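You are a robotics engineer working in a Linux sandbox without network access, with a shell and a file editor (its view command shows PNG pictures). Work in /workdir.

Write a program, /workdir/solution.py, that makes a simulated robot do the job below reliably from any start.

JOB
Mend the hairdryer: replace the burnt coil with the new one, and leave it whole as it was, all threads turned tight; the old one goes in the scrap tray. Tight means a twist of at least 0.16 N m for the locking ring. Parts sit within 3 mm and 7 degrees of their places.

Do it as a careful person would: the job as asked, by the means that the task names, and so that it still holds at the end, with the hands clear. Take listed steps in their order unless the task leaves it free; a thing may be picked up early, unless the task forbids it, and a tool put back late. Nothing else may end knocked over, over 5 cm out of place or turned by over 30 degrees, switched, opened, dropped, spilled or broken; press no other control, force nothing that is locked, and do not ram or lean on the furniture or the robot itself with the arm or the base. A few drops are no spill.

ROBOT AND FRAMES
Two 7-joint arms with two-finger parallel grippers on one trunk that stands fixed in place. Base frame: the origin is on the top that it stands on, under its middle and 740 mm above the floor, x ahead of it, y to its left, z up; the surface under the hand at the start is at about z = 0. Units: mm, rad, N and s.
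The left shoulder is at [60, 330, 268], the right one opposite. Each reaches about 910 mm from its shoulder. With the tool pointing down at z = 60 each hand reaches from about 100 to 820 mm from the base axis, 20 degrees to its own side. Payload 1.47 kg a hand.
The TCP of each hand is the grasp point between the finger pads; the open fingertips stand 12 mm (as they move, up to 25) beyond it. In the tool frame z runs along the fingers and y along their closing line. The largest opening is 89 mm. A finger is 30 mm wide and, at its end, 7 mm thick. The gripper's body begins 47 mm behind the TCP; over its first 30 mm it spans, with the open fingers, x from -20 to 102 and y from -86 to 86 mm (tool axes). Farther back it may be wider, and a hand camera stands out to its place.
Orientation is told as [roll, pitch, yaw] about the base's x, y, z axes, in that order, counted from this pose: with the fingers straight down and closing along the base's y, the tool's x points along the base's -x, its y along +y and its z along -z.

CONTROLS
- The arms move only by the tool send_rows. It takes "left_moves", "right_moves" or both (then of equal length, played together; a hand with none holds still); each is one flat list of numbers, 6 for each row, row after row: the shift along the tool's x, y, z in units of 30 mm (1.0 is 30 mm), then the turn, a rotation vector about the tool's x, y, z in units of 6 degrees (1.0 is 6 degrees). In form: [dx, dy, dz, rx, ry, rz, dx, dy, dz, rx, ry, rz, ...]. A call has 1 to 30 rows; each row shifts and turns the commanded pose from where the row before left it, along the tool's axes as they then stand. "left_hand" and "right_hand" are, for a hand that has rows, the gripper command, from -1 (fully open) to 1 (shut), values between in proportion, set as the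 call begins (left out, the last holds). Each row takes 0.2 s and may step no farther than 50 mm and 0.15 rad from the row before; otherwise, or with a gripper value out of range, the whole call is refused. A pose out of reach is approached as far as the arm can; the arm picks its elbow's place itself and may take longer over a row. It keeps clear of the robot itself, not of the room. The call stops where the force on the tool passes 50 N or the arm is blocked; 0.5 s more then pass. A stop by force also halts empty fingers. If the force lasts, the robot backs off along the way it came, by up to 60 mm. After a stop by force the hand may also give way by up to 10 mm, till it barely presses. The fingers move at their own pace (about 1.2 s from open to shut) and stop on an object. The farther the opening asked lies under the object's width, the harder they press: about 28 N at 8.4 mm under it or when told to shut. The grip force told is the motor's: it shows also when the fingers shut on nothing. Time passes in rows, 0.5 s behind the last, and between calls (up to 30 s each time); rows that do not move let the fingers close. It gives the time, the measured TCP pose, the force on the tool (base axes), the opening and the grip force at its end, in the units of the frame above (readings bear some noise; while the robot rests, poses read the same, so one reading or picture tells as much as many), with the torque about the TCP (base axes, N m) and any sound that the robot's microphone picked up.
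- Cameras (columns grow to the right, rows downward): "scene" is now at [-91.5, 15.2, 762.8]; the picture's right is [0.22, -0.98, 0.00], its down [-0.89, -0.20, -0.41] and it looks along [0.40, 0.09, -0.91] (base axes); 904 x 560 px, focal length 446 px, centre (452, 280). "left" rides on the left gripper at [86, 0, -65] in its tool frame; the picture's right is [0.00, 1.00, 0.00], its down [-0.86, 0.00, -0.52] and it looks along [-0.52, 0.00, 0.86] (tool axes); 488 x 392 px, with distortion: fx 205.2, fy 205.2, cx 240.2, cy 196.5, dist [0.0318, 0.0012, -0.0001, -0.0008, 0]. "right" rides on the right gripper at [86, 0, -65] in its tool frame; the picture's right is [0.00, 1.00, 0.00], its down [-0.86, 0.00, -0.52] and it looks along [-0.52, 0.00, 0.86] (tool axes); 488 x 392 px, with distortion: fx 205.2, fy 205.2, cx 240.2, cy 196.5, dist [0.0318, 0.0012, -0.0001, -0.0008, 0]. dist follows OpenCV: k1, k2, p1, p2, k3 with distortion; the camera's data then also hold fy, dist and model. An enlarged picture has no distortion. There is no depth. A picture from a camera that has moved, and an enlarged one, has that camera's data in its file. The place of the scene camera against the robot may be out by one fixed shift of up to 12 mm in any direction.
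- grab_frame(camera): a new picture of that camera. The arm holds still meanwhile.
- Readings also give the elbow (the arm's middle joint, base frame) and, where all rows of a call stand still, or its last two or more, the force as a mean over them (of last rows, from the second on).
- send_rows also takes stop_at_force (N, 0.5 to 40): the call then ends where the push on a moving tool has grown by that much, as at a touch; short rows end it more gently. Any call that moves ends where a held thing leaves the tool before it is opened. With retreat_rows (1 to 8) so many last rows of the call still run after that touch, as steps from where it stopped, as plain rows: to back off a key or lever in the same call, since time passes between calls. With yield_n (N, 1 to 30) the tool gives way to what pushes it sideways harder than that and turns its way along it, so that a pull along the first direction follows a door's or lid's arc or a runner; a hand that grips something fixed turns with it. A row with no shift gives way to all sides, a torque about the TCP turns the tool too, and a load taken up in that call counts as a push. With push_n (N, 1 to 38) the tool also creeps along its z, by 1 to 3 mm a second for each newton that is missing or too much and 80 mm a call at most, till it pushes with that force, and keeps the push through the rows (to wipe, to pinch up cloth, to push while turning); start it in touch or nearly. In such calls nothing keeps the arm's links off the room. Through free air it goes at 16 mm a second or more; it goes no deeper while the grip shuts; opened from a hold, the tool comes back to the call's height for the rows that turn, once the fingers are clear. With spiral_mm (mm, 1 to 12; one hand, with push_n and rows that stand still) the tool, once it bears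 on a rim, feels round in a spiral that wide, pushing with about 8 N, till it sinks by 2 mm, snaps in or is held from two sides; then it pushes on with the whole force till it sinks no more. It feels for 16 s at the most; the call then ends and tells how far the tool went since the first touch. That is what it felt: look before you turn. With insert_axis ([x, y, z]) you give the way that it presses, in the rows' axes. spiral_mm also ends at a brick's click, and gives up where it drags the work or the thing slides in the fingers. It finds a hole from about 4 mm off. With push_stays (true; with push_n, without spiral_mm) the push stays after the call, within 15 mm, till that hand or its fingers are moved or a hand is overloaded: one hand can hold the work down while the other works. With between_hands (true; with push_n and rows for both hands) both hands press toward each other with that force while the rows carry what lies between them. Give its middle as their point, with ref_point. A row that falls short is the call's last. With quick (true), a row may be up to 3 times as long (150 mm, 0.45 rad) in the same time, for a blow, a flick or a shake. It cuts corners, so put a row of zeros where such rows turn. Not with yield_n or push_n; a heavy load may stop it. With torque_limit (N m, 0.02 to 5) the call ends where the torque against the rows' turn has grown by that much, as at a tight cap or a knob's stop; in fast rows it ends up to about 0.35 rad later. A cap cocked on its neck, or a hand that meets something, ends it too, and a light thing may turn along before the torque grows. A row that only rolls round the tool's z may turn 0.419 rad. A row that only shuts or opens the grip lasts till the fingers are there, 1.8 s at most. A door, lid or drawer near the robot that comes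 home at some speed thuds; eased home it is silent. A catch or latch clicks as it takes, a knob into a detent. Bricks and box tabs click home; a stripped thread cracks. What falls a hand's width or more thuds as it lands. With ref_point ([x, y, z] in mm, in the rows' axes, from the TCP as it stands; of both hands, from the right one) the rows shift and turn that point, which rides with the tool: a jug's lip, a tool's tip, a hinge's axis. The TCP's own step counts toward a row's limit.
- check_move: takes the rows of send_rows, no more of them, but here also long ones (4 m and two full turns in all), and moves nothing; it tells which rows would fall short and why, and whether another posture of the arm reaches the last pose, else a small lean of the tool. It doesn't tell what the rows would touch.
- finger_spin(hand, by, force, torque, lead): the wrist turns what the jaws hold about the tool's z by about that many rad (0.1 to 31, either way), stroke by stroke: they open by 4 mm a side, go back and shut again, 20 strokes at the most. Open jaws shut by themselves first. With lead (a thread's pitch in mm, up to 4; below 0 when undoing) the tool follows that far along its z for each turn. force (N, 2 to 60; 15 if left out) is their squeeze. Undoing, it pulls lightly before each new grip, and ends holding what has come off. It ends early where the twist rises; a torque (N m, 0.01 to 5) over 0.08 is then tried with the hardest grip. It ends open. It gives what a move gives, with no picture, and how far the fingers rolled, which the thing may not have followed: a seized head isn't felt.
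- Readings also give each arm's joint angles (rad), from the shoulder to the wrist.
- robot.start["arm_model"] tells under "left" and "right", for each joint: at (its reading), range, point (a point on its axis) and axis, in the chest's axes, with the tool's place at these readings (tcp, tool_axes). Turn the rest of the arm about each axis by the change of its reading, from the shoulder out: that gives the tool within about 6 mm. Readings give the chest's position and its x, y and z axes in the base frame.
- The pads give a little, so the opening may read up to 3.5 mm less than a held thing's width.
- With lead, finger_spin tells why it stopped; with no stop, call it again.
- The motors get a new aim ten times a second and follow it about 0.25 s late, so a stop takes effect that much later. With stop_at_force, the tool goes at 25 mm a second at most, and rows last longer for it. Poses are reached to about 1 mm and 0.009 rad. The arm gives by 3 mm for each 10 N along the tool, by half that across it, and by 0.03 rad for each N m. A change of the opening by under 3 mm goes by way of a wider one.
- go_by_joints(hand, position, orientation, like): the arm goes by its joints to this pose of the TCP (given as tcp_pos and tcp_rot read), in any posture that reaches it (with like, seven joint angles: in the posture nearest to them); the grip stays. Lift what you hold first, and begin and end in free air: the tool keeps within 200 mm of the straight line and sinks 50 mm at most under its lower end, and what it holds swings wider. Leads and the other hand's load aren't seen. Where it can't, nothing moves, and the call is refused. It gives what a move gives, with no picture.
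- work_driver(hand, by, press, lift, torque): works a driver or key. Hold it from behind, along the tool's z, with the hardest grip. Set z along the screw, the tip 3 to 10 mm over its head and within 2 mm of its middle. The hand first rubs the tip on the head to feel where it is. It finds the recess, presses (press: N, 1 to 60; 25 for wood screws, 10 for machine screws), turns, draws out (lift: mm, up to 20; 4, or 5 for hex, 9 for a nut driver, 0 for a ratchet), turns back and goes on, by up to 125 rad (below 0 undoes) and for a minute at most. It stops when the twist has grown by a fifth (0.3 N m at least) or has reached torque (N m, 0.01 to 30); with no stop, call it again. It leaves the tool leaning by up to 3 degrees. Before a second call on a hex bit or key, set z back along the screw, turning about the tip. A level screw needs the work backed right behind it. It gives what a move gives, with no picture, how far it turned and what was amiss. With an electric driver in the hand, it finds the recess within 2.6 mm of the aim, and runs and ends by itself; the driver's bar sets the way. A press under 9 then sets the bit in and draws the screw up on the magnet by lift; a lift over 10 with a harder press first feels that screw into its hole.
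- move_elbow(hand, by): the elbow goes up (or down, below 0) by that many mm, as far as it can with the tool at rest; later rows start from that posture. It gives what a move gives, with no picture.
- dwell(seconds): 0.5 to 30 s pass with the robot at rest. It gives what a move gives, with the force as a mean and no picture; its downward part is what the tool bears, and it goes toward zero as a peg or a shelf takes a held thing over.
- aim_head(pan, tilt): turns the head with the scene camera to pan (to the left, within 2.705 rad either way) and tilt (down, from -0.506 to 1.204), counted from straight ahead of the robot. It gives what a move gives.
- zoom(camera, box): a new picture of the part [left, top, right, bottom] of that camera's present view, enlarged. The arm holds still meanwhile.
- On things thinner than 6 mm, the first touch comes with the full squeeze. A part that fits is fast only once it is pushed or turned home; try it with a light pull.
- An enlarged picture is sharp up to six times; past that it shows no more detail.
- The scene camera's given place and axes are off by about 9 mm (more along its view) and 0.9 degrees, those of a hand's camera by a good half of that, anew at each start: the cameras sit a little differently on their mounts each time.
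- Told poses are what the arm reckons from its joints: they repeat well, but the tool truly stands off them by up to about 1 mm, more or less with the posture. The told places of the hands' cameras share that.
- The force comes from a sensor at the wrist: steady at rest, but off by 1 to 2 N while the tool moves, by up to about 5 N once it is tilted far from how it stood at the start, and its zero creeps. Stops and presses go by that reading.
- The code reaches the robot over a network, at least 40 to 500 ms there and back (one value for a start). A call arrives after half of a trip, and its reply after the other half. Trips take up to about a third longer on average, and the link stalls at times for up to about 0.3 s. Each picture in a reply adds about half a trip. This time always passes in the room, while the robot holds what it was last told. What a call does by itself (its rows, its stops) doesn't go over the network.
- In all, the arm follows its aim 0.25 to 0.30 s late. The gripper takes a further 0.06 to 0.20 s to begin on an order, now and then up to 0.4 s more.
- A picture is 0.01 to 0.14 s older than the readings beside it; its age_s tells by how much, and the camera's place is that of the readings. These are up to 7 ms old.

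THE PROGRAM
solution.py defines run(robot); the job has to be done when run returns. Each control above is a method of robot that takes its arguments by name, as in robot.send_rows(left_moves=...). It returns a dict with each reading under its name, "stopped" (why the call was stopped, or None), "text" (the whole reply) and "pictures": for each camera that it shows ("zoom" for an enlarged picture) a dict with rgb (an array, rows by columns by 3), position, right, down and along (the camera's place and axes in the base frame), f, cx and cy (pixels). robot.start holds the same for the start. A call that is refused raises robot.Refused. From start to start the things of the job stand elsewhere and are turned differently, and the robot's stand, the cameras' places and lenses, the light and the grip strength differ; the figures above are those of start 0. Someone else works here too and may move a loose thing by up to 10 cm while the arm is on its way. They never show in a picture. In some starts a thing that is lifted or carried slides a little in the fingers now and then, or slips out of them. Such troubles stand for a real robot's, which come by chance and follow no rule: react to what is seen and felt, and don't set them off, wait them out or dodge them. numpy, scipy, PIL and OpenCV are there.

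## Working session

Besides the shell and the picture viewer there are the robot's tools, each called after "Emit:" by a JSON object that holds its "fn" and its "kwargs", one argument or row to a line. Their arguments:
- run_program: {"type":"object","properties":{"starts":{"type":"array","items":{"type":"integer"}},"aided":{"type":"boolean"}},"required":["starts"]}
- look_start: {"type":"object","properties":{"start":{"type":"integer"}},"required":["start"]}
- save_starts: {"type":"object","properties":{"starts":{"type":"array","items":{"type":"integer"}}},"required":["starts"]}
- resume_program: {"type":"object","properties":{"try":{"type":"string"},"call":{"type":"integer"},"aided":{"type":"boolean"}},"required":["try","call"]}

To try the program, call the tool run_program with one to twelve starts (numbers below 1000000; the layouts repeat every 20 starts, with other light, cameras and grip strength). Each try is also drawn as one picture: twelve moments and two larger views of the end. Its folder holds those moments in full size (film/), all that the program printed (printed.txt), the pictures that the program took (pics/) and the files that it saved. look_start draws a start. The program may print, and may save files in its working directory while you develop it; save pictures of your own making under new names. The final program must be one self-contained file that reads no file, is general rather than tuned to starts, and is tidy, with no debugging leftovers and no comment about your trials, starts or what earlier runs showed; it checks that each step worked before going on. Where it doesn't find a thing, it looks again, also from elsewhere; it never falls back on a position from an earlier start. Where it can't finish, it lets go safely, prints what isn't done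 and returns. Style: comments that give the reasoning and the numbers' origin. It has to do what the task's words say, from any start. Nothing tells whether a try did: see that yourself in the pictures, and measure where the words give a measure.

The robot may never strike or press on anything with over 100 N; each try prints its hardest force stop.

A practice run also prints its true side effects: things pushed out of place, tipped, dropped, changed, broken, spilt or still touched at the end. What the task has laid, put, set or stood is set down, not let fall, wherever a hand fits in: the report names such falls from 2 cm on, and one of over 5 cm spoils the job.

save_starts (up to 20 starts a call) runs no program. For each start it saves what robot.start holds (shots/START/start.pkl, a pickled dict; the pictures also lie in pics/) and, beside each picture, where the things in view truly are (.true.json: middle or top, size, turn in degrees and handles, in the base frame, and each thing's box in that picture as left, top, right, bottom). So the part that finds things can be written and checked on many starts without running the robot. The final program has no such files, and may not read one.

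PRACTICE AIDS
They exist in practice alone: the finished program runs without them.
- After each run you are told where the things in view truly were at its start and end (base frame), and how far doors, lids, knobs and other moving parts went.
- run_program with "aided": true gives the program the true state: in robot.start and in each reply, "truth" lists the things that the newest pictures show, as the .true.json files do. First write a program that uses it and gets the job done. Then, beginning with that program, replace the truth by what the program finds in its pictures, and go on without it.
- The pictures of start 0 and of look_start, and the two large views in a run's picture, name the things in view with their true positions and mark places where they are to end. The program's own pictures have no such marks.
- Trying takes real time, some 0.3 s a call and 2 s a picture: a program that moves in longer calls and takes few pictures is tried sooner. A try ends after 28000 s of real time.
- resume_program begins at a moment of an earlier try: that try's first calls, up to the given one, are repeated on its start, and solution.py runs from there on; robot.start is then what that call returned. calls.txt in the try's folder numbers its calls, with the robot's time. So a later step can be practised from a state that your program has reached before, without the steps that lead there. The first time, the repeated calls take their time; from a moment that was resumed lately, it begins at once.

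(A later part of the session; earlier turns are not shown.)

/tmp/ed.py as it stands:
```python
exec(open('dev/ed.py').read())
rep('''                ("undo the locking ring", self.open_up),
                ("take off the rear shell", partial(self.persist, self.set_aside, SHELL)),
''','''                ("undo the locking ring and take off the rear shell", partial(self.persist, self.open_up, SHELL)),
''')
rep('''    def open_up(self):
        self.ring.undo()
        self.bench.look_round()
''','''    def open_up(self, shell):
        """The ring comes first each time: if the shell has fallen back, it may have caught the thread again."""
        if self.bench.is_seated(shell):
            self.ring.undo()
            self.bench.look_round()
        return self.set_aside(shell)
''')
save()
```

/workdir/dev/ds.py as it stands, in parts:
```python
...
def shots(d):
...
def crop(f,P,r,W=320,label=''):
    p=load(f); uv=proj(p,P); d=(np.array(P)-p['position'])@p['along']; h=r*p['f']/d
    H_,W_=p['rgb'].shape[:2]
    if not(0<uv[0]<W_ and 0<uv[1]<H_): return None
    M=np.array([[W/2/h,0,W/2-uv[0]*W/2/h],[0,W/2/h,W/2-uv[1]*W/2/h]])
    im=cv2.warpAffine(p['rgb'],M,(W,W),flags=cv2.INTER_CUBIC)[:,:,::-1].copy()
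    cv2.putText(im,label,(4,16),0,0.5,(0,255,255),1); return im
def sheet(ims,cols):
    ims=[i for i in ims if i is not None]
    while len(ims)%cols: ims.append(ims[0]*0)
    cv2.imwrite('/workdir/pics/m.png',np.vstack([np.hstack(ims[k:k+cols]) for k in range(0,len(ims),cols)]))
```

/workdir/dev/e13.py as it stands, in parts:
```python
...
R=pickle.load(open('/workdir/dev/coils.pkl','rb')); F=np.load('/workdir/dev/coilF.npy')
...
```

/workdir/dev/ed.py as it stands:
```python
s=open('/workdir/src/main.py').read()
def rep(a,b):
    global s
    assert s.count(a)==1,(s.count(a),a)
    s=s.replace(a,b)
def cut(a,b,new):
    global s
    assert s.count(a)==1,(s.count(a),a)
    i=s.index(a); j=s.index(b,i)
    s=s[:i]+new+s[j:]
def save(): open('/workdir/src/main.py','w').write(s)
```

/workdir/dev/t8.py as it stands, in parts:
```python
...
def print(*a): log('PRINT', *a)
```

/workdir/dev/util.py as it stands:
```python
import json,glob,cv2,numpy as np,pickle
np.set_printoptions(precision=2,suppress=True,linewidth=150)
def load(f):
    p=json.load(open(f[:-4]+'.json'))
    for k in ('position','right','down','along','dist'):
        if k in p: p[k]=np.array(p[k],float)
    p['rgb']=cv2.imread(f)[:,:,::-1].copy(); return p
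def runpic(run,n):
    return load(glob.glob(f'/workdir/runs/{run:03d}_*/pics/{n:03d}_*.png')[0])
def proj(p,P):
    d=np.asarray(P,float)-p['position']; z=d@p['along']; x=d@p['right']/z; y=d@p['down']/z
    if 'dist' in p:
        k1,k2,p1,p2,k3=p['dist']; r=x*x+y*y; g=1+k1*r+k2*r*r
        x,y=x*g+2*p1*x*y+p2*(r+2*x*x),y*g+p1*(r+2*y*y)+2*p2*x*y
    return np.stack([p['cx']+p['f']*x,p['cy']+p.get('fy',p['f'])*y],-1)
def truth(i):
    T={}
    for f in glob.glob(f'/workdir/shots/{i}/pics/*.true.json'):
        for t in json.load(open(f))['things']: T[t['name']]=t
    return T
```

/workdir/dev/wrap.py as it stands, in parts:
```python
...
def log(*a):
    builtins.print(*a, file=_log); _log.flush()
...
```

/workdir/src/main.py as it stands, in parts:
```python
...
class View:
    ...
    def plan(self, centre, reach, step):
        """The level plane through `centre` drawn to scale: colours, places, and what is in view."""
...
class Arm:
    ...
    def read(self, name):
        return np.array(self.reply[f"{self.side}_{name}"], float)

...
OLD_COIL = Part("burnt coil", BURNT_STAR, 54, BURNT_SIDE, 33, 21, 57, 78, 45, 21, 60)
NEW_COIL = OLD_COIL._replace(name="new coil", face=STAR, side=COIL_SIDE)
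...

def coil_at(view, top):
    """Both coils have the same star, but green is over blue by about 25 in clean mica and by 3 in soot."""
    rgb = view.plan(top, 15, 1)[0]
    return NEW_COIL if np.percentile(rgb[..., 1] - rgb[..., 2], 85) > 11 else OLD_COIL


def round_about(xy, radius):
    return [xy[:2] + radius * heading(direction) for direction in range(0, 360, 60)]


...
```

```bash
cd /workdir; cat >> dev/e13.py <<'EOF'
v=np.array([x['rgb'][10:21,10:21,0].mean()/x['tab'][2,0] for x in R]); a=np.array([x['rgb'][10:21,10:21,0].mean() for x in R])
o=np.argsort(v); k=(v<0.45).sum()
for j in o[k-5:k+8]: print(R[j]['d'],R[j]['n'],R[j]['pat'],R[j]['P'],round(v[j],2),round(a[j]),F[j,0].round(1),R[j]['tab'][:,0])
print(np.sort(a[v>0.45])[:8], np.sort(a[v<0.45])[-8:])
EOF
python3 dev/e13.py | tail -14
```

```text
053_start86 155 BURNT_STAR [200.73 -74.4   58.  ] 0.29 31 2.1 [ 80.  98. 107.]
053_start85 156 BURNT_STAR [ 133.22 -152.43   58.  ] 0.29 29 3.2 [80. 90. 98.]
048_start80 155 BURNT_STAR [150.56  28.24  58.  ] 0.3 29 3.4 [67. 91. 98.]
058_start204 155 BURNT_STAR [ 150.67 -101.74   58.  ] 0.3 33 3.1 [ 83. 100. 112.]
053_start81 155 BURNT_STAR [235.14 -54.16  58.  ] 0.3 38 2.1 [ 89. 115. 126.]
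057_start201 116 STAR [413.43 340.52  54.  ] 0.67 67 24.1 [70. 83. 99.]
057_start201 93 STAR [412.69 340.08  54.  ] 0.69 78 27.8 [ 81.  97. 113.]
057_start201 173 STAR [412.97 271.09  54.  ] 0.7 75 27.2 [ 64.  90. 106.]
057_start205 176 STAR [415.22 265.32  54.  ] 0.72 60 18.6 [47. 73. 84.]
049_start24 164 STAR [248.59 189.17  54.  ] 0.73 72 22.1 [64. 89. 99.]
052_start8 91 STAR [460.01 348.97  54.  ] 0.74 74 24.7 [55. 85. 99.]
052_start16 100 STAR [483.88 301.15  54.  ] 0.75 87 25.7 [ 93. 106. 117.]
052_start4 117 STAR [414.24 274.09  54.  ] 0.75 67 24.9 [55. 77. 90.]
[60.24 61.64 62.87 63.35 63.43 63.91 65.79 66.06] [33.43 36.4  36.49 37.03 38.06 38.27 39.77 42.22]
```

```bash
cd /workdir; cat > /tmp/e.py <<'EOF'
exec(open('/workdir/dev/ed.py').read())
cut('def coil_at(view, top):','def round_about','''def coil_at(view, top):
    """Both coils have the same star. Against the picture as a whole, which takes out exposure and tint,
    its middle is about as light in clean mica, and 0.3 as light in soot."""
    middle = view.plan(top, 5, 1)[0][..., 0].mean()
    return NEW_COIL if middle > 0.55 * np.median(view.rgb[..., 0]) else OLD_COIL


''')
save()
EOF
python3 /tmp/e.py; df -h /workdir | tail -1
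```

```text
/dev/vda        252G  6.6G   75G   9% /
```

Emit:
{"fn": "save_starts", "kwargs": {
  "starts": [1000,1001,1002,1003,1004,1005,1006,1007,1008,1009,1010,1011,1012,1013,1014,1015,1016,1017,1018,1019]
}}

```text
shots/1000: start.pkl, pics/000_scene.true.json, pics/000_right.true.json, pics/000_left.true.json
shots/1001: start.pkl, pics/000_scene.true.json, pics/000_right.true.json, pics/000_left.true.json
shots/1002: start.pkl, pics/000_scene.true.json, pics/000_right.true.json, pics/000_left.true.json
shots/1003: start.pkl, pics/000_scene.true.json, pics/000_right.true.json, pics/000_left.true.json
shots/1004: start.pkl, pics/000_scene.true.json, pics/000_right.true.json, pics/000_left.true.json
start 1005: the simulator could not run this start; take another
shots/1006: start.pkl, pics/000_scene.true.json, pics/000_right.true.json, pics/000_left.true.json
start 1007: the simulator could not run this start; take another
shots/1008: start.pkl, pics/000_scene.true.json, pics/000_right.true.json, pics/000_left.true.json
shots/1009: start.pkl, pics/000_scene.true.json, pics/000_right.true.json, pics/000_left.true.json
shots/1010: start.pkl, pics/000_scene.true.json, pics/000_right.true.json, pics/000_left.true.json
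shots/1011: start.pkl, pics/000_scene.true.json, pics/000_right.true.json, pics/000_left.true.json
shots/1012: start.pkl, pics/000_scene.true.json, pics/000_right.true.json, pics/000_left.true.json
shots/1013: start.pkl, pics/000_scene.true.json, pics/000_right.true.json, pics/000_left.true.json
start 1014: the simulator could not run this start; take another
shots/1015: start.pkl, pics/000_scene.true.json, pics/000_right.true.json, pics/000_left.true.json
shots/1016: start.pkl, pics/000_scene.true.json, pics/000_right.true.json, pics/000_left.true.json
shots/1017: start.pkl, pics/000_scene.true.json, pics/000_right.true.json, pics/000_left.true.json
shots/1018: start.pkl, pics/000_scene.true.json, pics/000_right.true.json, pics/000_left.true.json
shots/1019: start.pkl, pics/000_scene.true.json, pics/000_right.true.json, pics/000_left.true.json
```

Emit:
{"fn": "save_starts", "kwargs": {
  "starts": [1020,1021,1022,1023,1024,1025,1026,1027,1028,1029,1030,1031,1032,1033,1034,1035,1036,1037,1038,1039]
}}

```text
shots/1020: start.pkl, pics/000_scene.true.json, pics/000_right.true.json, pics/000_left.true.json
shots/1021: start.pkl, pics/000_scene.true.json, pics/000_right.true.json, pics/000_left.true.json
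shots/1022: start.pkl, pics/000_scene.true.json, pics/000_right.true.json, pics/000_left.true.json
shots/1023: start.pkl, pics/000_scene.true.json, pics/000_right.true.json, pics/000_left.true.json
shots/1024: start.pkl, pics/000_scene.true.json, pics/000_right.true.json, pics/000_left.true.json
shots/1025: start.pkl, pics/000_scene.true.json, pics/000_right.true.json, pics/000_left.true.json
shots/1026: start.pkl, pics/000_scene.true.json, pics/000_right.true.json, pics/000_left.true.json
start 1027: the simulator could not run this start; take another
shots/1028: start.pkl, pics/000_scene.true.json, pics/000_right.true.json, pics/000_left.true.json
shots/1029: start.pkl, pics/000_scene.true.json, pics/000_right.true.json, pics/000_left.true.json
shots/1030: start.pkl, pics/000_scene.true.json, pics/000_right.true.json, pics/000_left.true.json
shots/1031: start.pkl, pics/000_scene.true.json, pics/000_right.true.json, pics/000_left.true.json
shots/1032: start.pkl, pics/000_scene.true.json, pics/000_right.true.json, pics/000_left.true.json
shots/1033: start.pkl, pics/000_scene.true.json, pics/000_right.true.json, pics/000_left.true.json
shots/1034: start.pkl, pics/000_scene.true.json, pics/000_right.true.json, pics/000_left.true.json
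shots/1035: start.pkl, pics/000_scene.true.json, pics/000_right.true.json, pics/000_left.true.json
shots/1036: start.pkl, pics/000_scene.true.json, pics/000_right.true.json, pics/000_left.true.json
shots/1037: start.pkl, pics/000_scene.true.json, pics/000_right.true.json, pics/000_left.true.json
shots/1038: start.pkl, pics/000_scene.true.json, pics/000_right.true.json, pics/000_left.true.json
shots/1039: start.pkl, pics/000_scene.true.json, pics/000_right.true.json, pics/000_left.true.json
```

Emit:
{"fn": "save_starts", "kwargs": {
  "starts": [1040,1041,1042,1043,1044,1045,1046,1047,1048,1049,1050,1051,1052,1053,1054,1055,1056,1057,1058,1059]
}}

```text
shots/1040: start.pkl, pics/000_scene.true.json, pics/000_right.true.json, pics/000_left.true.json
shots/1041: start.pkl, pics/000_scene.true.json, pics/000_right.true.json, pics/000_left.true.json
shots/1042: start.pkl, pics/000_scene.true.json, pics/000_right.true.json, pics/000_left.true.json
shots/1043: start.pkl, pics/000_scene.true.json, pics/000_right.true.json, pics/000_left.true.json
shots/1044: start.pkl, pics/000_scene.true.json, pics/000_right.true.json, pics/000_left.true.json
shots/1045: start.pkl, pics/000_scene.true.json, pics/000_right.true.json, pics/000_left.true.json
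shots/1046: start.pkl, pics/000_scene.true.json, pics/000_right.true.json, pics/000_left.true.json
start 1047: the simulator could not run this start; take another
shots/1048: start.pkl, pics/000_scene.true.json, pics/000_right.true.json, pics/000_left.true.json
shots/1049: start.pkl, pics/000_scene.true.json, pics/000_right.true.json, pics/000_left.true.json
shots/1050: start.pkl, pics/000_scene.true.json, pics/000_right.true.json, pics/000_left.true.json
shots/1051: start.pkl, pics/000_scene.true.json, pics/000_right.true.json, pics/000_left.true.json
shots/1052: start.pkl, pics/000_scene.true.json, pics/000_right.true.json, pics/000_left.true.json
shots/1053: start.pkl, pics/000_scene.true.json, pics/000_right.true.json, pics/000_left.true.json
shots/1054: start.pkl, pics/000_scene.true.json, pics/000_right.true.json, pics/000_left.true.json
shots/1055: start.pkl, pics/000_scene.true.json, pics/000_right.true.json, pics/000_left.true.json
shots/1056: start.pkl, pics/000_scene.true.json, pics/000_right.true.json, pics/000_left.true.json
shots/1057: start.pkl, pics/000_scene.true.json, pics/000_right.true.json, pics/000_left.true.json
shots/1058: start.pkl, pics/000_scene.true.json, pics/000_right.true.json, pics/000_left.true.json
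shots/1059: start.pkl, pics/000_scene.true.json, pics/000_right.true.json, pics/000_left.true.json
```

```bash
cd /workdir; cat > dev/e14.py <<'EOF'
import sys,os; sys.path.insert(0,'/workdir/dev')
from util import *
def table(f):
    a=cv2.imread(f)[:,:,::-1].astype(float); g=cv2.GaussianBlur(a,(0,0),2)
    L=np.log(g+10); ratio=L[...,0]-L[...,2]
    m=(ratio<np.percentile(ratio,12))&(g[...,1]>40)
    c=np.median(g[m],axis=0); l=np.log(c+10)
    noise=np.std((a-cv2.GaussianBlur(a,(0,0),1))[m][:,1])
    gr=cv2.cvtColor(a.astype(np.uint8),cv2.COLOR_RGB2GRAY).astype(float)
    sharp=np.percentile(np.abs(cv2.Sobel(gr,cv2.CV_64F,1,0)),99.5)/np.percentile(np.abs(cv2.Sobel(cv2.GaussianBlur(gr,(0,0),2),cv2.CV_64F,1,0)),99.5)
    return c[1],l[0]-l[1],l[1]-l[2],np.median(a[...,1]),noise,sharp
S={}
for d in sorted(glob.glob('/workdir/shots/*'))+sorted(glob.glob('/workdir/runs/0[2-9]*')):
    n=int(d.split('start')[-1]) if 'start' in d else int(d.split('/')[-1])
    if n in S or not os.path.exists(d+'/pics/000_left.png'): continue
    S[n]=[table(d+f'/pics/000_{c}.png') for c in ('left','scene')]
N=np.array(list(S)); A=np.array(list(S.values()))
print(len(N))
for c,name in enumerate(('left','scene')):
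    for k,what in enumerate(('tableG','R-G','G-B','median','noise','sharp')):
        o=np.argsort(A[:,c,k]); print(name,what,np.percentile(A[:,c,k],[0,5,50,95,100]),'low',N[o[:4]],'high',N[o[-4:]], '220:',A[N==220,c,k])
EOF
python3 dev/e14.py
```

```text
156
left tableG [ 83.01  93.81 108.62 130.2  142.58] low [  83 1054 1033   75] high [1046  217   73   39] 220: [99.52]
left R-G [-0.21 -0.18 -0.13 -0.08 -0.03] low [1038   41   74   14] high [203  49 217  17] 220: [-0.17]
left G-B [-0.25 -0.15 -0.09 -0.04 -0.02] low [ 220 1052   11   29] high [1054 1013   73   62] 220: [-0.25]
left median [ 90.  101.5 115.  139.5 175. ] low [  83 1054  205 1033] high [1025   73  217   39] 220: [104.]
left noise [0.77 1.06 1.66 2.4  2.88] low [1058 1029 1037  206] high [1008 1001   78   82] 220: [1.4]
left sharp [1.59 1.69 2.   2.49 2.66] low [   0   80 1009 1030] high [203  76  15   6] 220: [1.95]
scene tableG [ 79.1   90.92 105.8  122.76 130.69] low [  74 1053 1021   83] high [1025   78   34   39] 220: [98.49]
scene R-G [-0.23 -0.18 -0.12 -0.06 -0.02] low [  15 1018 1031   14] high [  30    2 1051 1038] 220: [-0.18]
scene G-B [-0.19 -0.15 -0.09 -0.03  0.  ] low [ 220 1052 1018   15] high [1013   73 1054 1051] 220: [-0.19]
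scene median [ 89. 106. 124. 144. 155.] low [  74 1054   97 1038] high [  39   11   76 1025] 220: [121.]
scene noise [0.78 0.97 1.48 2.23 2.63] low [  74 1000   77 1038] high [1059   58   83 1029] 220: [1.46]
scene sharp [2.15 2.25 2.59 2.99 3.21] low [  51 1046   26   10] high [  58 1059   54   34] 220: [2.95]
```

```bash
cd /workdir; for s in 214 206; do echo == $s; grep -v "check \| zoom \|^        truth" runs/058_start$s/log.txt | grep -B22 -A4 "limit at 50" | cut -c1-215; done
```

```text
== 214
[307] hover/go/send_rows n=4  t=518.2 [193.   85.9 280.7] [  0.3  -0.1 118.6] F [0.6, 0.2, -0.2] T [-0.02, 0.1, 0.02] gap 30.4 0.1  
       match BLOWER_SIDE 0.36 [242.17 211.78  19.5 ] 174
[310] hover/go/send_rows n=4  t=521.5 [192.5  85.3 184.8] [  0.    0.1 118.1] F [0.8, -0.1, -0.2] T [0.02, 0.13, 0.01] gap 30.4 0.1  
       match DISC 0.46 [224.73 135.48  30.  ] 0
[313] hover/go/send_rows n=4  t=524.0 [193.1  85.7 280.2] [  0.1   0.1 118.6] F [0.6, -0.1, -0.3] T [0.01, 0.1, 0.0] gap 30.4 0.1  
       match MOTOR_SIDE 0.29 [320.58 186.75  19.5 ] 276
[316] hover/go/send_rows n=26  t=531.7 [213.2 646.  185.2] [ -0.1   0.  123.8] F [0.5, 0.0, -0.2] T [-0.01, 0.09, 0.01] gap 30.4 0.1  
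       match HUB 0.11 [100.89 690.62  45.  ] 0
[319] hover/go/send_rows n=4  t=534.2 [213.8 646.1 280.1] [ -0.1   0.  124.3] F [0.3, -0.1, -0.2] T [0.02, 0.05, 0.01] gap 30.4 0.1  
       match BLOWER_SIDE 0.69 [ 96.49 546.17  19.5 ] 141
[322] hover/go/send_rows n=4  t=537.5 [213.8 645.2 184.3] [  0.    0.  124.3] F [0.3, 0.0, -0.3] T [0.0, 0.06, 0.02] gap 30.4 0.1  
       match DISC 0.34 [105.08 746.74  30.  ] 0
[325] hover/go/send_rows n=4  t=540.0 [213.9 646.5 280.1] [ -0.1   0.  124.3] F [0.4, 0.2, 0.1] T [-0.02, 0.06, 0.02] gap 30.4 0.0  
       match MOTOR_SIDE 0.37 [ 90.54 538.12  19.5 ] 66
[328] hover/go/send_rows n=19  t=546.2 [379.5 201.6 184.6] [  0.2  -0.2 158.3] F [0.5, 0.3, -0.3] T [-0.05, 0.08, 0.01] gap 30.4 0.1  
       match HUB 0.29 [307.95 215.83  45.  ] 0
[331] hover/go/send_rows n=4  t=548.7 [380.6 202.  280.4] [  0.2  -0.1 158.2] F [0.6, 0.2, -0.3] T [-0.03, 0.09, 0.0] gap 30.4 0.0  
       match BLOWER_SIDE 0.69 [373.61 198.24  19.5 ] 213
[334] hover/go/send_rows n=4  t=552.1 [380.6 202.  184.6] [  0.    0.  158.3] F [0.7, -0.2, 0.2] T [0.03, 0.12, 0.02] gap 30.4 0.0  
       match DISC 0.49 [343.47 192.58  30.  ] 0
[337] hover/go/send_rows n=4  t=554.6 [380.3 202.  280.5] [  0.    0.1 158.2] F [0.6, 0.0, -0.3] T [0.01, 0.09, 0.01] gap 30.4 0.1  
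       match MOTOR_SIDE 0.60 [346.16 178.98  19.5 ] 273
[341] hover/go/send_rows n=18  t=561.0 [590.  -62.2 232.2] [  0.    0.2 143.7] F [0.5, 0.3, 0.1] T [-0.05, 0.09, 0.02] gap 30.4 0.0 STOP stopped in row 17 (left hand): the force on the tool passed its limit at 50 N 
TEST   -> 155 s shield[368, 195, 21]t90  motor[507, 263, 23]t0  wheel[507, 263, 38]t0
Traceback (most recent call last):
  File "solution.py", line 1521, in run
    try: _test(Dropper(Spy(robot)))
--
  File "solution.py", line 1517, in _test
    try: job.persist(work, STACK)
         ~~~~~~~~~~~^^^^^^^^^^^^^
  File "solution.py", line 1194, in persist
    if task(whole):
       ~~~~^^^^^^^
  File "solution.py", line 1505, in told
    log('TEST   fell', _state(robot)); recover(whole)
                                       ~~~~~~~^^^^^^^
  File "solution.py", line 1356, in recover
    part = bench.find(starting(missing), seat + likely)
  File "solution.py", line 763, in find
    if not self.hover(foot, foot[2] + parts[0].top + height):
           ~~~~~~~~~~^^^^^^^^^^^^^^^^^^^^^^^^^^^^^^^^^^^^^^^
  File "solution.py", line 866, in hover
    return any(CRAMPED < apart(pose, SHOULDER) < STRETCHED and room([pose], balls, boxes) > CLEARANCE
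               and self.go(pose) for _, pose in sorted(options, key=lambda option: option[0]))
  File "solution.py", line 867, in <genexpr>
    and self.go(pose) for _, pose in sorted(options, key=lambda option: option[0]))
        ~~~~~~~^^^^^^
  File "solution.py", line 849, in go
    raise Trouble(f"the arm stopped on its way: {stop}")
<run_path>.Trouble: the arm stopped on its way: stopped in row 17 (left hand): the force on the tool passed its limit at 50 N (the readings are from after the stop); the commanded pose is now the measured one

== 206
[259] put/lower/send_rows n=7 {'stop_at_force': 4} t=410.4 [422.4 245.7 171. ] [   0.1    0.  -160.6] F [0.5, 0.1, 0.9] T [-0.05, 0.02, 0.0] gap 38.5 27.4 STOP stopped in row 3 (left hand): the force on the tool cha
[260] lower/feel_for_hole/send_rows n=2 {'push_n': 6, 'spiral_mm': 4} t=429.1 [420.9 247.  154.8] [  -0.7   -0.5 -161. ] F [-0.9, -3.0, 6.7] T [-0.14, 0.01, -0.01] gap 38.5 28.1  the left tool went since the first t
[261] put/lower/send_rows n=2 {'stop_at_force': 4} t=430.2 [421.1 247.5 154.7] [  -0.1   -0.6 -161. ] F [-0.2, -2.1, 1.6] T [0.01, -0.02, 0.0] gap 38.5 27.7 STOP stopped in row 2 (left hand): the force on the tool c
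[262] put/set_gap/send_rows n=1 {'left_hand': -0.39} t=431.6 [420.  248.1 154.7] [  -0.1   -0.6 -161. ] F [0.2, -0.3, -0.3] T [0.02, 0.02, 0.0] gap 61.9 0.1  
[263] fit/put/send_rows n=3  t=432.8 [420.5 245.8 191.1] [   0.     0.1 -161. ] F [-0.1, -0.2, -0.4] T [0.02, -0.03, 0.0] gap 61.9 0.1  
       match HUB 0.65 [420.48 246.2  145.  ] 0
TEST   -> 137 s shield[421, 244, 77]t0  motor[420, 245, 123]t0  wheel[420, 246, 138]t0
TEST 1 set_aside 197.1048020595807
[266] hover/go/send_rows n=6  t=435.1 [420.6 245.6 190.7] [  0.    0.  166.6] F [0.3, -0.2, 0.1] T [0.02, 0.03, 0.01] gap 61.9 0.1  
       match HUB 0.70 [420.38 246.39 145.  ] 0
[268] line_up/set_gap/send_rows n=1 {'left_hand': -0.46} t=436.6 [420.6 245.5 190.6] [  0.    0.  166.7] F [0.0, -0.2, -0.3] T [0.02, -0.02, 0.01] gap 65.2 0.0  
[270] approach/go/send_rows n=2  t=437.8 [420.2 246.6 190.5] [  0.    0.  167.2] F [0.0, -0.3, -0.2] T [0.03, -0.01, 0.01] gap 65.2 0.0  
       match HUB 0.68 [420.7  246.35 145.  ] 0
[273] set_aside/take/send_rows n=1  t=438.9 [420.6 246.6 183.2] [  0.    0.  167.2] F [0.2, -0.2, 0.0] T [0.03, 0.01, -0.01] gap 65.2 0.1  
[274] set_aside/take/send_rows n=17 {'stop_at_force': 5} t=443.0 [420.4 246.7 101.5] [  0.    0.  167.2] F [0.0, -0.2, -0.2] T [0.02, -0.01, 0.01] gap 65.2 0.0  
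[275] take/set_gap/send_rows n=1 {'left_hand': 0.33} t=444.6 [420.3 245.2 101.9] [  0.1   0.1 166.6] F [-0.3, -3.4, 0.6] T [-0.12, 0.04, 0.01] gap 40.0 25.6  
[276] set_aside/take/send_rows n=15 {'stop_at_force': 12} t=448.2 [420.3 246.7 173.7] [  0.    0.  166.7] F [-0.1, -0.4, -0.8] T [0.06, -0.02, 0.0] gap 40.0 25.8  
[278] approach/go/send_rows n=8  t=450.6 [379.7 310.7 125.1] [  0.    0.  166.7] F [-0.1, -0.4, -1.1] T [0.05, -0.02, 0.0] gap 40.0 24.8  
TEST drop motor stack at [379. 310. 125.] wide 3
[279] approach/go/send_rows n=1 {'left_hand': np.float64(0.03)} t=452.0 [379.6 310.5 125. ] [  0.    0.  166.7] F [0.0, 0.0, -0.4] T [-0.01, 0.0, 0.0] gap 43.2 0.0  
[280] approach/go/send_rows n=1 {'left_hand': 0.33} t=453.2 [379.6 310.5 125. ] [  0.    0.  166.7] F [0.1, -0.2, -0.2] T [0.01, 0.01, 0.0] gap 30.2 0.1  
TEST   gap 30.2
[281] approach/go/send_rows n=5  t=454.7 [375.5 323.9 121.1] [  1.7   2.3 166.5] F [-1.6, -0.2, 5.0] T [-0.05, 0.06, -0.02] gap 29.9 0.2 STOP stopped in row 5 (left hand): the force on the tool passed its limit at 5
PRINT Once more: the motor stack slipped from the fingers.
TEST   fell shield[379, 319, 28]t1  motor[381, 319, 74]t1  wheel[381, 319, 89]t1
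[283] hover/go/send_rows n=6  t=456.8 [420.7 243.3 188. ] [ -0.5  -0.1 166.7] F [-0.1, 0.2, -0.2] T [-0.02, -0.01, 0.01] gap 29.5 0.1  
       match HUB 0.01 [412.73 245.74 145.  ] 0
```

View /workdir/runs/058_start214/film.png

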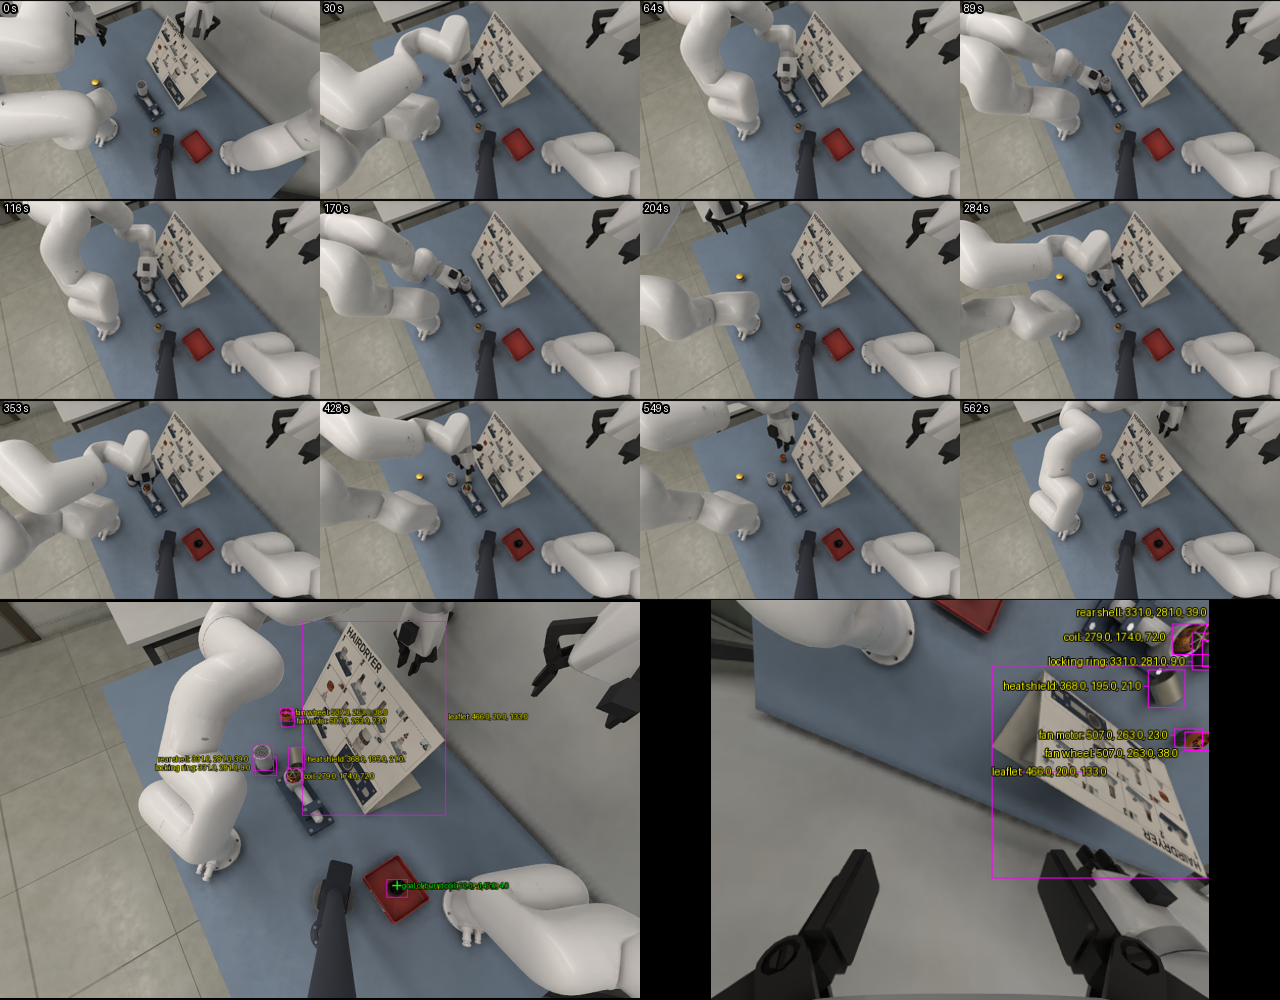

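```bash
cd /workdir; grep -v "check \| zoom \|^        truth" runs/058_start214/log.txt | sed -n '/TEST   fell/,$p' | head -110 | cut -c1-130
```

```text
TEST   fell shield[368, 195, 21]t90  motor[507, 263, 23]t0  wheel[507, 263, 38]t0
[243] hover/go/send_rows n=10  t=437.1 [278.8 173.3 190.3] [  0.    0.2 144.1] F [0.8, -0.1, 0.0] T [0.02, 0.12, 0.0] gap 30.4 0.0
       match HUB 0.05 [280.77 177.26 145.  ] 0
[246] hover/go/send_rows n=1  t=439.0 [278.9 173.4 190.2] [  0.    0.2 144. ] F [0.5, 0.0, 0.0] T [0.0, 0.08, 0.0] gap 30.4 0.0  
       match DISC 0.20 [281.03 167.01 130.  ] 0
[249] hover/go/send_rows n=1  t=440.9 [278.9 173.4 191.2] [  0.    0.2 144.5] F [0.6, -0.1, 0.0] T [0.02, 0.1, 0.01] gap 30.4 0.0 
       match MOUTH 0.28 [285.79 167.93 104.  ] 0
[252] hover/go/send_rows n=9  t=444.4 [442.1 249.3 235.7] [ -0.2  -0.1 168.2] F [0.3, 0.0, -0.1] T [0.0, 0.04, 0.01] gap 30.4 0.1 
       match HUB 0.25 [510.86 257.14  96.  ] 0
[255] hover/go/send_rows n=1  t=446.3 [441.8 248.9 235.8] [ -0.2   0.  168.1] F [0.5, 0.0, -0.2] T [0.0, 0.09, 0.0] gap 30.4 0.1  
       match DISC 0.53 [379.64 197.8   81.  ] 0
[258] hover/go/send_rows n=1  t=448.2 [441.8 248.9 235.8] [ -0.2   0.  168.1] F [0.3, -0.2, -0.3] T [0.04, 0.04, 0.01] gap 30.4 0.
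       match MOUTH 0.68 [507.42 262.33  55.  ] 0
[261] hover/go/send_rows n=6  t=451.1 [507.4 262.5 145.3] [  0.3  -0.2 171.3] F [0.5, 0.0, 0.0] T [0.0, 0.08, 0.0] gap 30.4 0.1  
       match MOUTH 0.66 [511.5  262.64  55.  ] 0
[264] hover/go/send_rows n=4  t=453.7 [441.8 249.2 184.9] [ -0.1   0.  168.2] F [0.5, 0.0, -0.5] T [0.01, 0.08, 0.01] gap 30.4 0.0
       match HUB 0.68 [506.48 263.37  45.  ] 0
[267] hover/go/send_rows n=4  t=456.2 [441.8 248.8 280.1] [  0.   -0.1 168.2] F [0.5, 0.0, -0.1] T [0.0, 0.08, 0.01] gap 30.4 0.0 
       match BLOWER_SIDE 0.71 [382.49 201.18  19.5 ] 213
[270] hover/go/send_rows n=4  t=459.6 [442.6 249.5 184.5] [  0.   -0.2 168.2] F [0.1, 0.1, -0.1] T [0.0, 0.03, 0.0] gap 30.4 0.0  
       match DISC 0.45 [535.87 140.8   30.  ] 0
[273] hover/go/send_rows n=4  t=462.2 [442.2 249.5 280.3] [ -0.1   0.1 167.7] F [0.3, -0.2, 0.1] T [0.04, 0.05, 0.01] gap 30.4 0.1
       match MOTOR_SIDE 0.61 [350.97 182.19  19.5 ] 327
[276] travel/go/send_rows n=11  t=467.0 [369.8 400.  349.6] [   0.2    0.2 -135. ] F [0.6, -0.2, -0.2] T [0.04, 0.09, 0.01] gap 30
[277] find/places/head_looks n=0 {'pan': 0.22, 'tilt': 1.15} t=468.3 [369.7 400.1 349.5] [   0.1    0.2 -135. ] F [0.5, 0.2, -0.2]
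[278] grab_frame places/head_looks/picture {'camera': 'scene'}
       match HUB 0.31 [152.38  96.02  45.  ] 0
       match DISC 0.60 [192.19  85.68  30.  ] 0
       match BLOWER_SIDE 0.49 [77.61  8.99 19.5 ] 243
       match MOTOR_SIDE 0.49 [ 3.54 47.17 19.5 ] 180
       match HUB 0.32 [233.98  93.72  45.  ] 0
       match DISC 0.53 [351.12  19.35  30.  ] 0
       match BLOWER_SIDE 0.71 [380.91 202.06  19.5 ] 165
       match MOTOR_SIDE 0.65 [383.22 204.35  19.5 ] 159
       match HUB 0.24 [628.44 144.14  45.  ] 0
       match DISC 0.45 [489.11 131.16  30.  ] 0
       match BLOWER_SIDE 0.60 [633.35 185.32  19.5 ] 258
       match MOTOR_SIDE 0.37 [650.01 190.69  19.5 ] 492
       match HUB 0.21 [-20.1 315.4  45. ] 0
       match DISC 0.47 [-13.52 318.7   30.  ] 0
       match BLOWER_SIDE 0.69 [ 39.9  290.43  19.5 ] 57
       match MOTOR_SIDE 0.43 [ -3.16 328.17  19.5 ] 267
       match HUB 0.20 [273.54 215.18  45.  ] 0
       match DISC 0.35 [335.05 264.66  30.  ] 0
       match BLOWER_SIDE 0.68 [367.67 300.57  19.5 ] 147
       match MOTOR_SIDE 0.52 [371.67 296.4   19.5 ] 231
       match HUB 0.59 [506.03 259.97  45.  ] 0
       match DISC 0.40 [498.39 259.68  30.  ] 0
       match BLOWER_SIDE 0.66 [554.53 277.25  19.5 ] 18
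       match MOTOR_SIDE 0.44 [476.32 253.72  19.5 ] 159
       match HUB 0.18 [ 130.91 -126.63   45.  ] 0
       match DISC 0.34 [ 68.16 -77.35  30.  ] 0
       match BLOWER_SIDE 0.67 [138.81 -89.6   19.5 ] 42
       match MOTOR_SIDE 0.36 [ -18.14 -174.63   19.5 ] 159
       match HUB 0.22 [287.4  -20.37  45.  ] 0
       match DISC 0.53 [332.74   5.2   30.  ] 0
       match BLOWER_SIDE 0.70 [ 324.71 -116.29   19.5 ] 27
       match MOTOR_SIDE 0.52 [ 349.48 -150.81   19.5 ] 177
       match HUB 0.23 [586.64 -25.19  45.  ] 0
       match DISC 0.54 [550.78 -39.74  30.  ] 0
       match BLOWER_SIDE 0.65 [ 521.58 -205.88   19.5 ] 36
       match MOTOR_SIDE 0.49 [ 524.02 -205.16   19.5 ] 123
       match HUB 0.13 [168.89 575.99  45.  ] 0
       match DISC 0.35 [ 40.23 511.71  30.  ] 0
       match BLOWER_SIDE 0.59 [149.53 665.17  19.5 ] 45
       match MOTOR_SIDE 0.32 [191.86 621.45  19.5 ] 303
       match HUB 0.22 [313.62 467.51  45.  ] 0
       match DISC 0.37 [328.28 483.88  30.  ] 0
       match BLOWER_SIDE 0.71 [213.84 646.24  19.5 ] 117
       match MOTOR_SIDE 0.38 [198.39 477.55  19.5 ] 153
       match HUB 0.25 [621.82 640.19  45.  ] 0
       match DISC 0.30 [637.08 654.39  30.  ] 0
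       match BLOWER_SIDE 0.35 [656.  668.   19.5] 72
       match MOTOR_SIDE 0.22 [653.13 672.74  19.5 ] 114
[292] hover/go/send_rows n=15  t=501.3 [505.8 259.4 184.4] [  0.    0.  170.9] F [0.7, -0.6, -0.1] T [0.09, 0.12, 0.01] gap 30.4 0
       match HUB 0.59 [506.9  263.15  45.  ] 0
[295] hover/go/send_rows n=4  t=503.8 [505.4 260.4 280. ] [  0.    0.1 170.9] F [0.3, 0.0, -0.2] T [0.01, 0.05, 0.01] gap 30.4 0.1
       match BLOWER_SIDE 0.71 [387.79 203.49  19.5 ] 207
[298] hover/go/send_rows n=4  t=507.2 [505.3 259.6 184.1] [  0.    0.  170.9] F [0.7, 0.2, 0.0] T [-0.02, 0.12, 0.01] gap 30.4 0.1
       match DISC 0.49 [403.44 206.52  30.  ] 0
[301] hover/go/send_rows n=4  t=509.7 [505.9 260.  279.8] [  0.    0.  171.4] F [0.3, 0.1, -0.1] T [-0.01, 0.05, 0.0] gap 30.4 0.1
       match MOTOR_SIDE 0.61 [385.27 198.23  19.5 ] 339
[304] hover/go/send_rows n=17  t=515.7 [192.8  85.4 185.9] [ -0.1   0.2 118.6] F [0.7, 0.0, 0.2] T [0.01, 0.1, 0.0] gap 30.4 0.0  
       match HUB 0.32 [190.93 130.79  45.  ] 0
[307] hover/go/send_rows n=4  t=518.2 [193.   85.9 280.7] [  0.3  -0.1 118.6] F [0.6, 0.2, -0.2] T [-0.02, 0.1, 0.02] gap 30.4 0.1
       match BLOWER_SIDE 0.36 [242.17 211.78  19.5 ] 174
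[310] hover/go/send_rows n=4  t=521.5 [192.5  85.3 184.8] [  0.    0.1 118.1] F [0.8, -0.1, -0.2] T [0.02, 0.13, 0.01] gap 30.4 0.
       match DISC 0.46 [224.73 135.48  30.  ] 0
[313] hover/go/send_rows n=4  t=524.0 [193.1  85.7 280.2] [  0.1   0.1 118.6] F [0.6, -0.1, -0.3] T [0.01, 0.1, 0.0] gap 30.4 0.1 
       match MOTOR_SIDE 0.29 [320.58 186.75  19.5 ] 276
[316] hover/go/send_rows n=26  t=531.7 [213.2 646.  185.2] [ -0.1   0.  123.8] F [0.5, 0.0, -0.2] T [-0.01, 0.09, 0.01] gap 30.4 0
       match HUB 0.11 [100.89 690.62  45.  ] 0
[319] hover/go/send_rows n=4  t=534.2 [213.8 646.1 280.1] [ -0.1   0.  124.3] F [0.3, -0.1, -0.2] T [0.02, 0.05, 0.01] gap 30.4 0.
       match BLOWER_SIDE 0.69 [ 96.49 546.17  19.5 ] 141
[322] hover/go/send_rows n=4  t=537.5 [213.8 645.2 184.3] [  0.    0.  124.3] F [0.3, 0.0, -0.3] T [0.0, 0.06, 0.02] gap 30.4 0.1 
       match DISC 0.34 [105.08 746.74  30.  ] 0
[325] hover/go/send_rows n=4  t=540.0 [213.9 646.5 280.1] [ -0.1   0.  124.3] F [0.4, 0.2, 0.1] T [-0.02, 0.06, 0.02] gap 30.4 0.0
       match MOTOR_SIDE 0.37 [ 90.54 538.12  19.5 ] 66
[328] hover/go/send_rows n=19  t=546.2 [379.5 201.6 184.6] [  0.2  -0.2 158.3] F [0.5, 0.3, -0.3] T [-0.05, 0.08, 0.01] gap 30.4 0
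       match HUB 0.29 [307.95 215.83  45.  ] 0
[331] hover/go/send_rows n=4  t=548.7 [380.6 202.  280.4] [  0.2  -0.1 158.2] F [0.6, 0.2, -0.3] T [-0.03, 0.09, 0.0] gap 30.4 0.0
       match BLOWER_SIDE 0.69 [373.61 198.24  19.5 ] 213
[334] hover/go/send_rows n=4  t=552.1 [380.6 202.  184.6] [  0.    0.  158.3] F [0.7, -0.2, 0.2] T [0.03, 0.12, 0.02] gap 30.4 0.0
       match DISC 0.49 [343.47 192.58  30.  ] 0
[337] hover/go/send_rows n=4  t=554.6 [380.3 202.  280.5] [  0.    0.1 158.2] F [0.6, 0.0, -0.3] T [0.01, 0.09, 0.01] gap 30.4 0.1
       match MOTOR_SIDE 0.60 [346.16 178.98  19.5 ] 273
[341] hover/go/send_rows n=18  t=561.0 [590.  -62.2 232.2] [  0.    0.2 143.7] F [0.5, 0.3, 0.1] T [-0.05, 0.09, 0.02] gap 30.4 0.
TEST   -> 155 s shield[368, 195, 21]t90  motor[507, 263, 23]t0  wheel[507, 263, 38]t0
Traceback (most recent call last):
  File "solution.py", line 1521, in run
```

```bash
cd /workdir; cat > /tmp/v.py <<'EOF'
import sys; sys.path.insert(0,'/workdir/dev')
from ds import *
ims=[]
for d,P in (('058_start203',(540,77,19)),('058_start204',(362,395,35)),('058_start214',(507,263,45))):
    S=shots(d); L=open(f'/workdir/runs/{d}/log.txt').read()
    n0=int(re.findall(r'\[(\d+)\][^\n]*\n(?:PRINT[^\n]*\n)?(?:\[\d+\][^\n]*\n|        truth[^\n]*\n)*TEST   fell',L)[-1])
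    c=[]
    for s in S:
        if s['n']>n0 and s['f']:
            p=load(s['f']); dist=np.linalg.norm(p['position']-P); res=p['f']/dist
            im=crop(s['f'],P,60,280,f"{s['n']} {s['cam']} "+' '.join(m.split()[1][:6]+m.split()[2] for m in s['match'][:1]))
            if im is not None and (im.sum(-1)==0).mean()<0.2: c.append((res,im))
    c=[im for r,im in sorted(c,key=lambda x:-x[0])]
    ims+=c[:3]+c[len(c)//2:len(c)//2+2]
sheet(ims,5)
EOF
python3 /tmp/v.py;  grep -v "check \| zoom \|^        truth" runs/058_start203/log.txt | sed -n '/TEST   fell/,$p' | head -44 | cut -c1-110
```

```text
TEST   fell shield[455, 150, 21]t90  motor[515, 74, 23]t0  wheel[551, 77, 19]t102
[200] hover/go/send_rows n=3  t=320.1 [386.3 209.4 191.2] [  0.1   0.1 159.7] F [0.3, -0.1, -0.7] T [0.01, 0.0
       match HUB 0.03 [388.12 217.61 145.  ] 0
[203] hover/go/send_rows n=1  t=321.3 [386.3 209.4 191.1] [  0.1   0.1 159.7] F [0.2, -0.2, -0.4] T [0.02, 0.0
       match DISC 0.18 [390.25 206.44 130.  ] 0
[206] hover/go/send_rows n=1  t=322.5 [386.3 209.4 191.1] [  0.1   0.1 159.7] F [0.0, 0.1, -0.2] T [-0.03, -0.
       match MOUTH 0.27 [393.63 206.49 104.  ] 0
[209] hover/go/send_rows n=3  t=324.1 [386.7 209.6 235.7] [  0.1   0.2 159.7] F [0.3, 0.7, 0.1] T [-0.11, 0.02
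       match HUB 0.24 [329.62 135.24  96.  ] 0
[212] hover/go/send_rows n=1  t=325.4 [386.6 209.4 235.4] [ -0.4  -0.2 159.7] F [0.0, 0.4, -0.1] T [-0.08, -0.
       match DISC 0.59 [322.14 127.23  81.  ] 0
[215] hover/go/send_rows n=1  t=326.6 [385.9 209.6 235.8] [  0.    0.  159.7] F [0.5, -0.2, -0.3] T [0.02, 0.0
       match MOUTH 0.45 [370.24 216.58  55.  ] 0
[218] hover/go/send_rows n=3  t=328.3 [385.5 210.  280. ] [  0.1   0.1 159.7] F [0.3, -0.1, 0.1] T [0.01, 0.04
       match SHIELD_SIDE 0.92 [455.7  151.86  19.5 ] 123
[221] hover/go/send_rows n=7  t=331.4 [455.5 151.8 194.5] [ -0.3  -0.4 155.7] F [0.1, 0.4, -0.4] T [-0.07, 0.0
[222] recover/find/look_for_toppled n=0 {'seconds': 2} t=334.0 [455.6 152.  194.9] [ -0.3  -0.3 155.7] F [0.1,
       match SHIELD_SIDE 0.92 [454.62 152.34  19.5 ] 123
       match MOUTH 0.33 [484.7  115.98  55.  ] 0
[226] hover/go/send_rows n=4  t=336.8 [385.6 209.5 185. ] [  0.    0.2 159.8] F [0.3, 0.6, -0.2] T [-0.09, 0.0
       match HUB 0.32 [287.26 153.89  45.  ] 0
[229] hover/go/send_rows n=4  t=338.6 [385.8 210.2 280.1] [  0.    0.1 159.8] F [0.3, 0.5, -0.1] T [-0.09, 0.0
       match BLOWER_SIDE 0.43 [395.83 253.46  19.5 ] 54
[232] hover/go/send_rows n=4  t=341.4 [386.4 209.1 184.9] [  0.   -0.2 159.7] F [0.5, 0.1, 0.0] T [-0.01, 0.03
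       match DISC 0.74 [282.72 114.92  30.  ] 0
[235] hover/go/send_rows n=4  t=343.2 [386.4 209.3 279.9] [  0.   -0.2 159.7] F [0.3, 0.5, -0.1] T [-0.08, 0.0
       match MOTOR_SIDE 0.38 [394.74 247.47  19.5 ] -6
[238] hover/go/send_rows n=8  t=346.8 [501.9 178.7 184.2] [ -0.2  -0.1 161. ] F [0.5, 0.5, -0.3] T [-0.07, 0.0
       match HUB 0.26 [454.01 207.86  45.  ] 0
[241] hover/go/send_rows n=4  t=348.7 [502.6 179.9 281.3] [ -0.2   0.1 161. ] F [0.0, 0.5, 0.0] T [-0.09, -0.0
       match BLOWER_SIDE 0.65 [513.1   81.54  19.5 ] 177
[244] hover/go/send_rows n=4  t=351.5 [502.1 179.1 184.2] [  0.3   0.  161. ] F [0.2, 0.2, 0.0] T [-0.05, 0.02
       match DISC 0.93 [516.52  76.27  30.  ] 0
[247] hover/go/send_rows n=7  t=354.0 [517.2  76.3 120.7] [   0.    -0.2 -168.9] F [-0.4, 0.4, 0.3] T [-0.09, 
       match DISC 0.80 [516.03  75.2   30.  ] 0
[250] hover/go/send_rows n=8  t=356.6 [386.1 208.7 154.4] [  0.3   0.3 160. ] F [0.2, 0.1, -0.2] T [-0.02, 0.0
       match HUB 0.34 [435.29 217.14  15.  ] 0
[253] hover/go/send_rows n=5  t=358.6 [386.  209.7 279.8] [ -0.2   0.  160. ] F [0.0, 0.5, 0.0] T [-0.1, -0.01
       match FAN_SIDE 0.36 [488.52 159.11  19.5 ] 42
[256] hover/go/send_rows n=9  t=362.1 [502.8 178.3 155. ] [  0.1   0.1 161.1] F [0.5, 0.2, 0.5] T [-0.05, 0.03
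       match HUB 0.31 [435.61 217.03  15.  ] 0
[259] hover/go/send_rows n=5  t=364.2 [502.7 179.5 280.7] [  0.1   0.2 161.1] F [0.5, 0.3, -0.1] T [-0.06, 0.0
       match FAN_SIDE 0.55 [548.22  80.26  19.5 ] 159
[262] travel/go/send_rows n=12  t=368.4 [369.8 400.2 350.5] [  -0.2    0.2 -135.1] F [0.2, 0.4, 0.1] T [-0.09,
```

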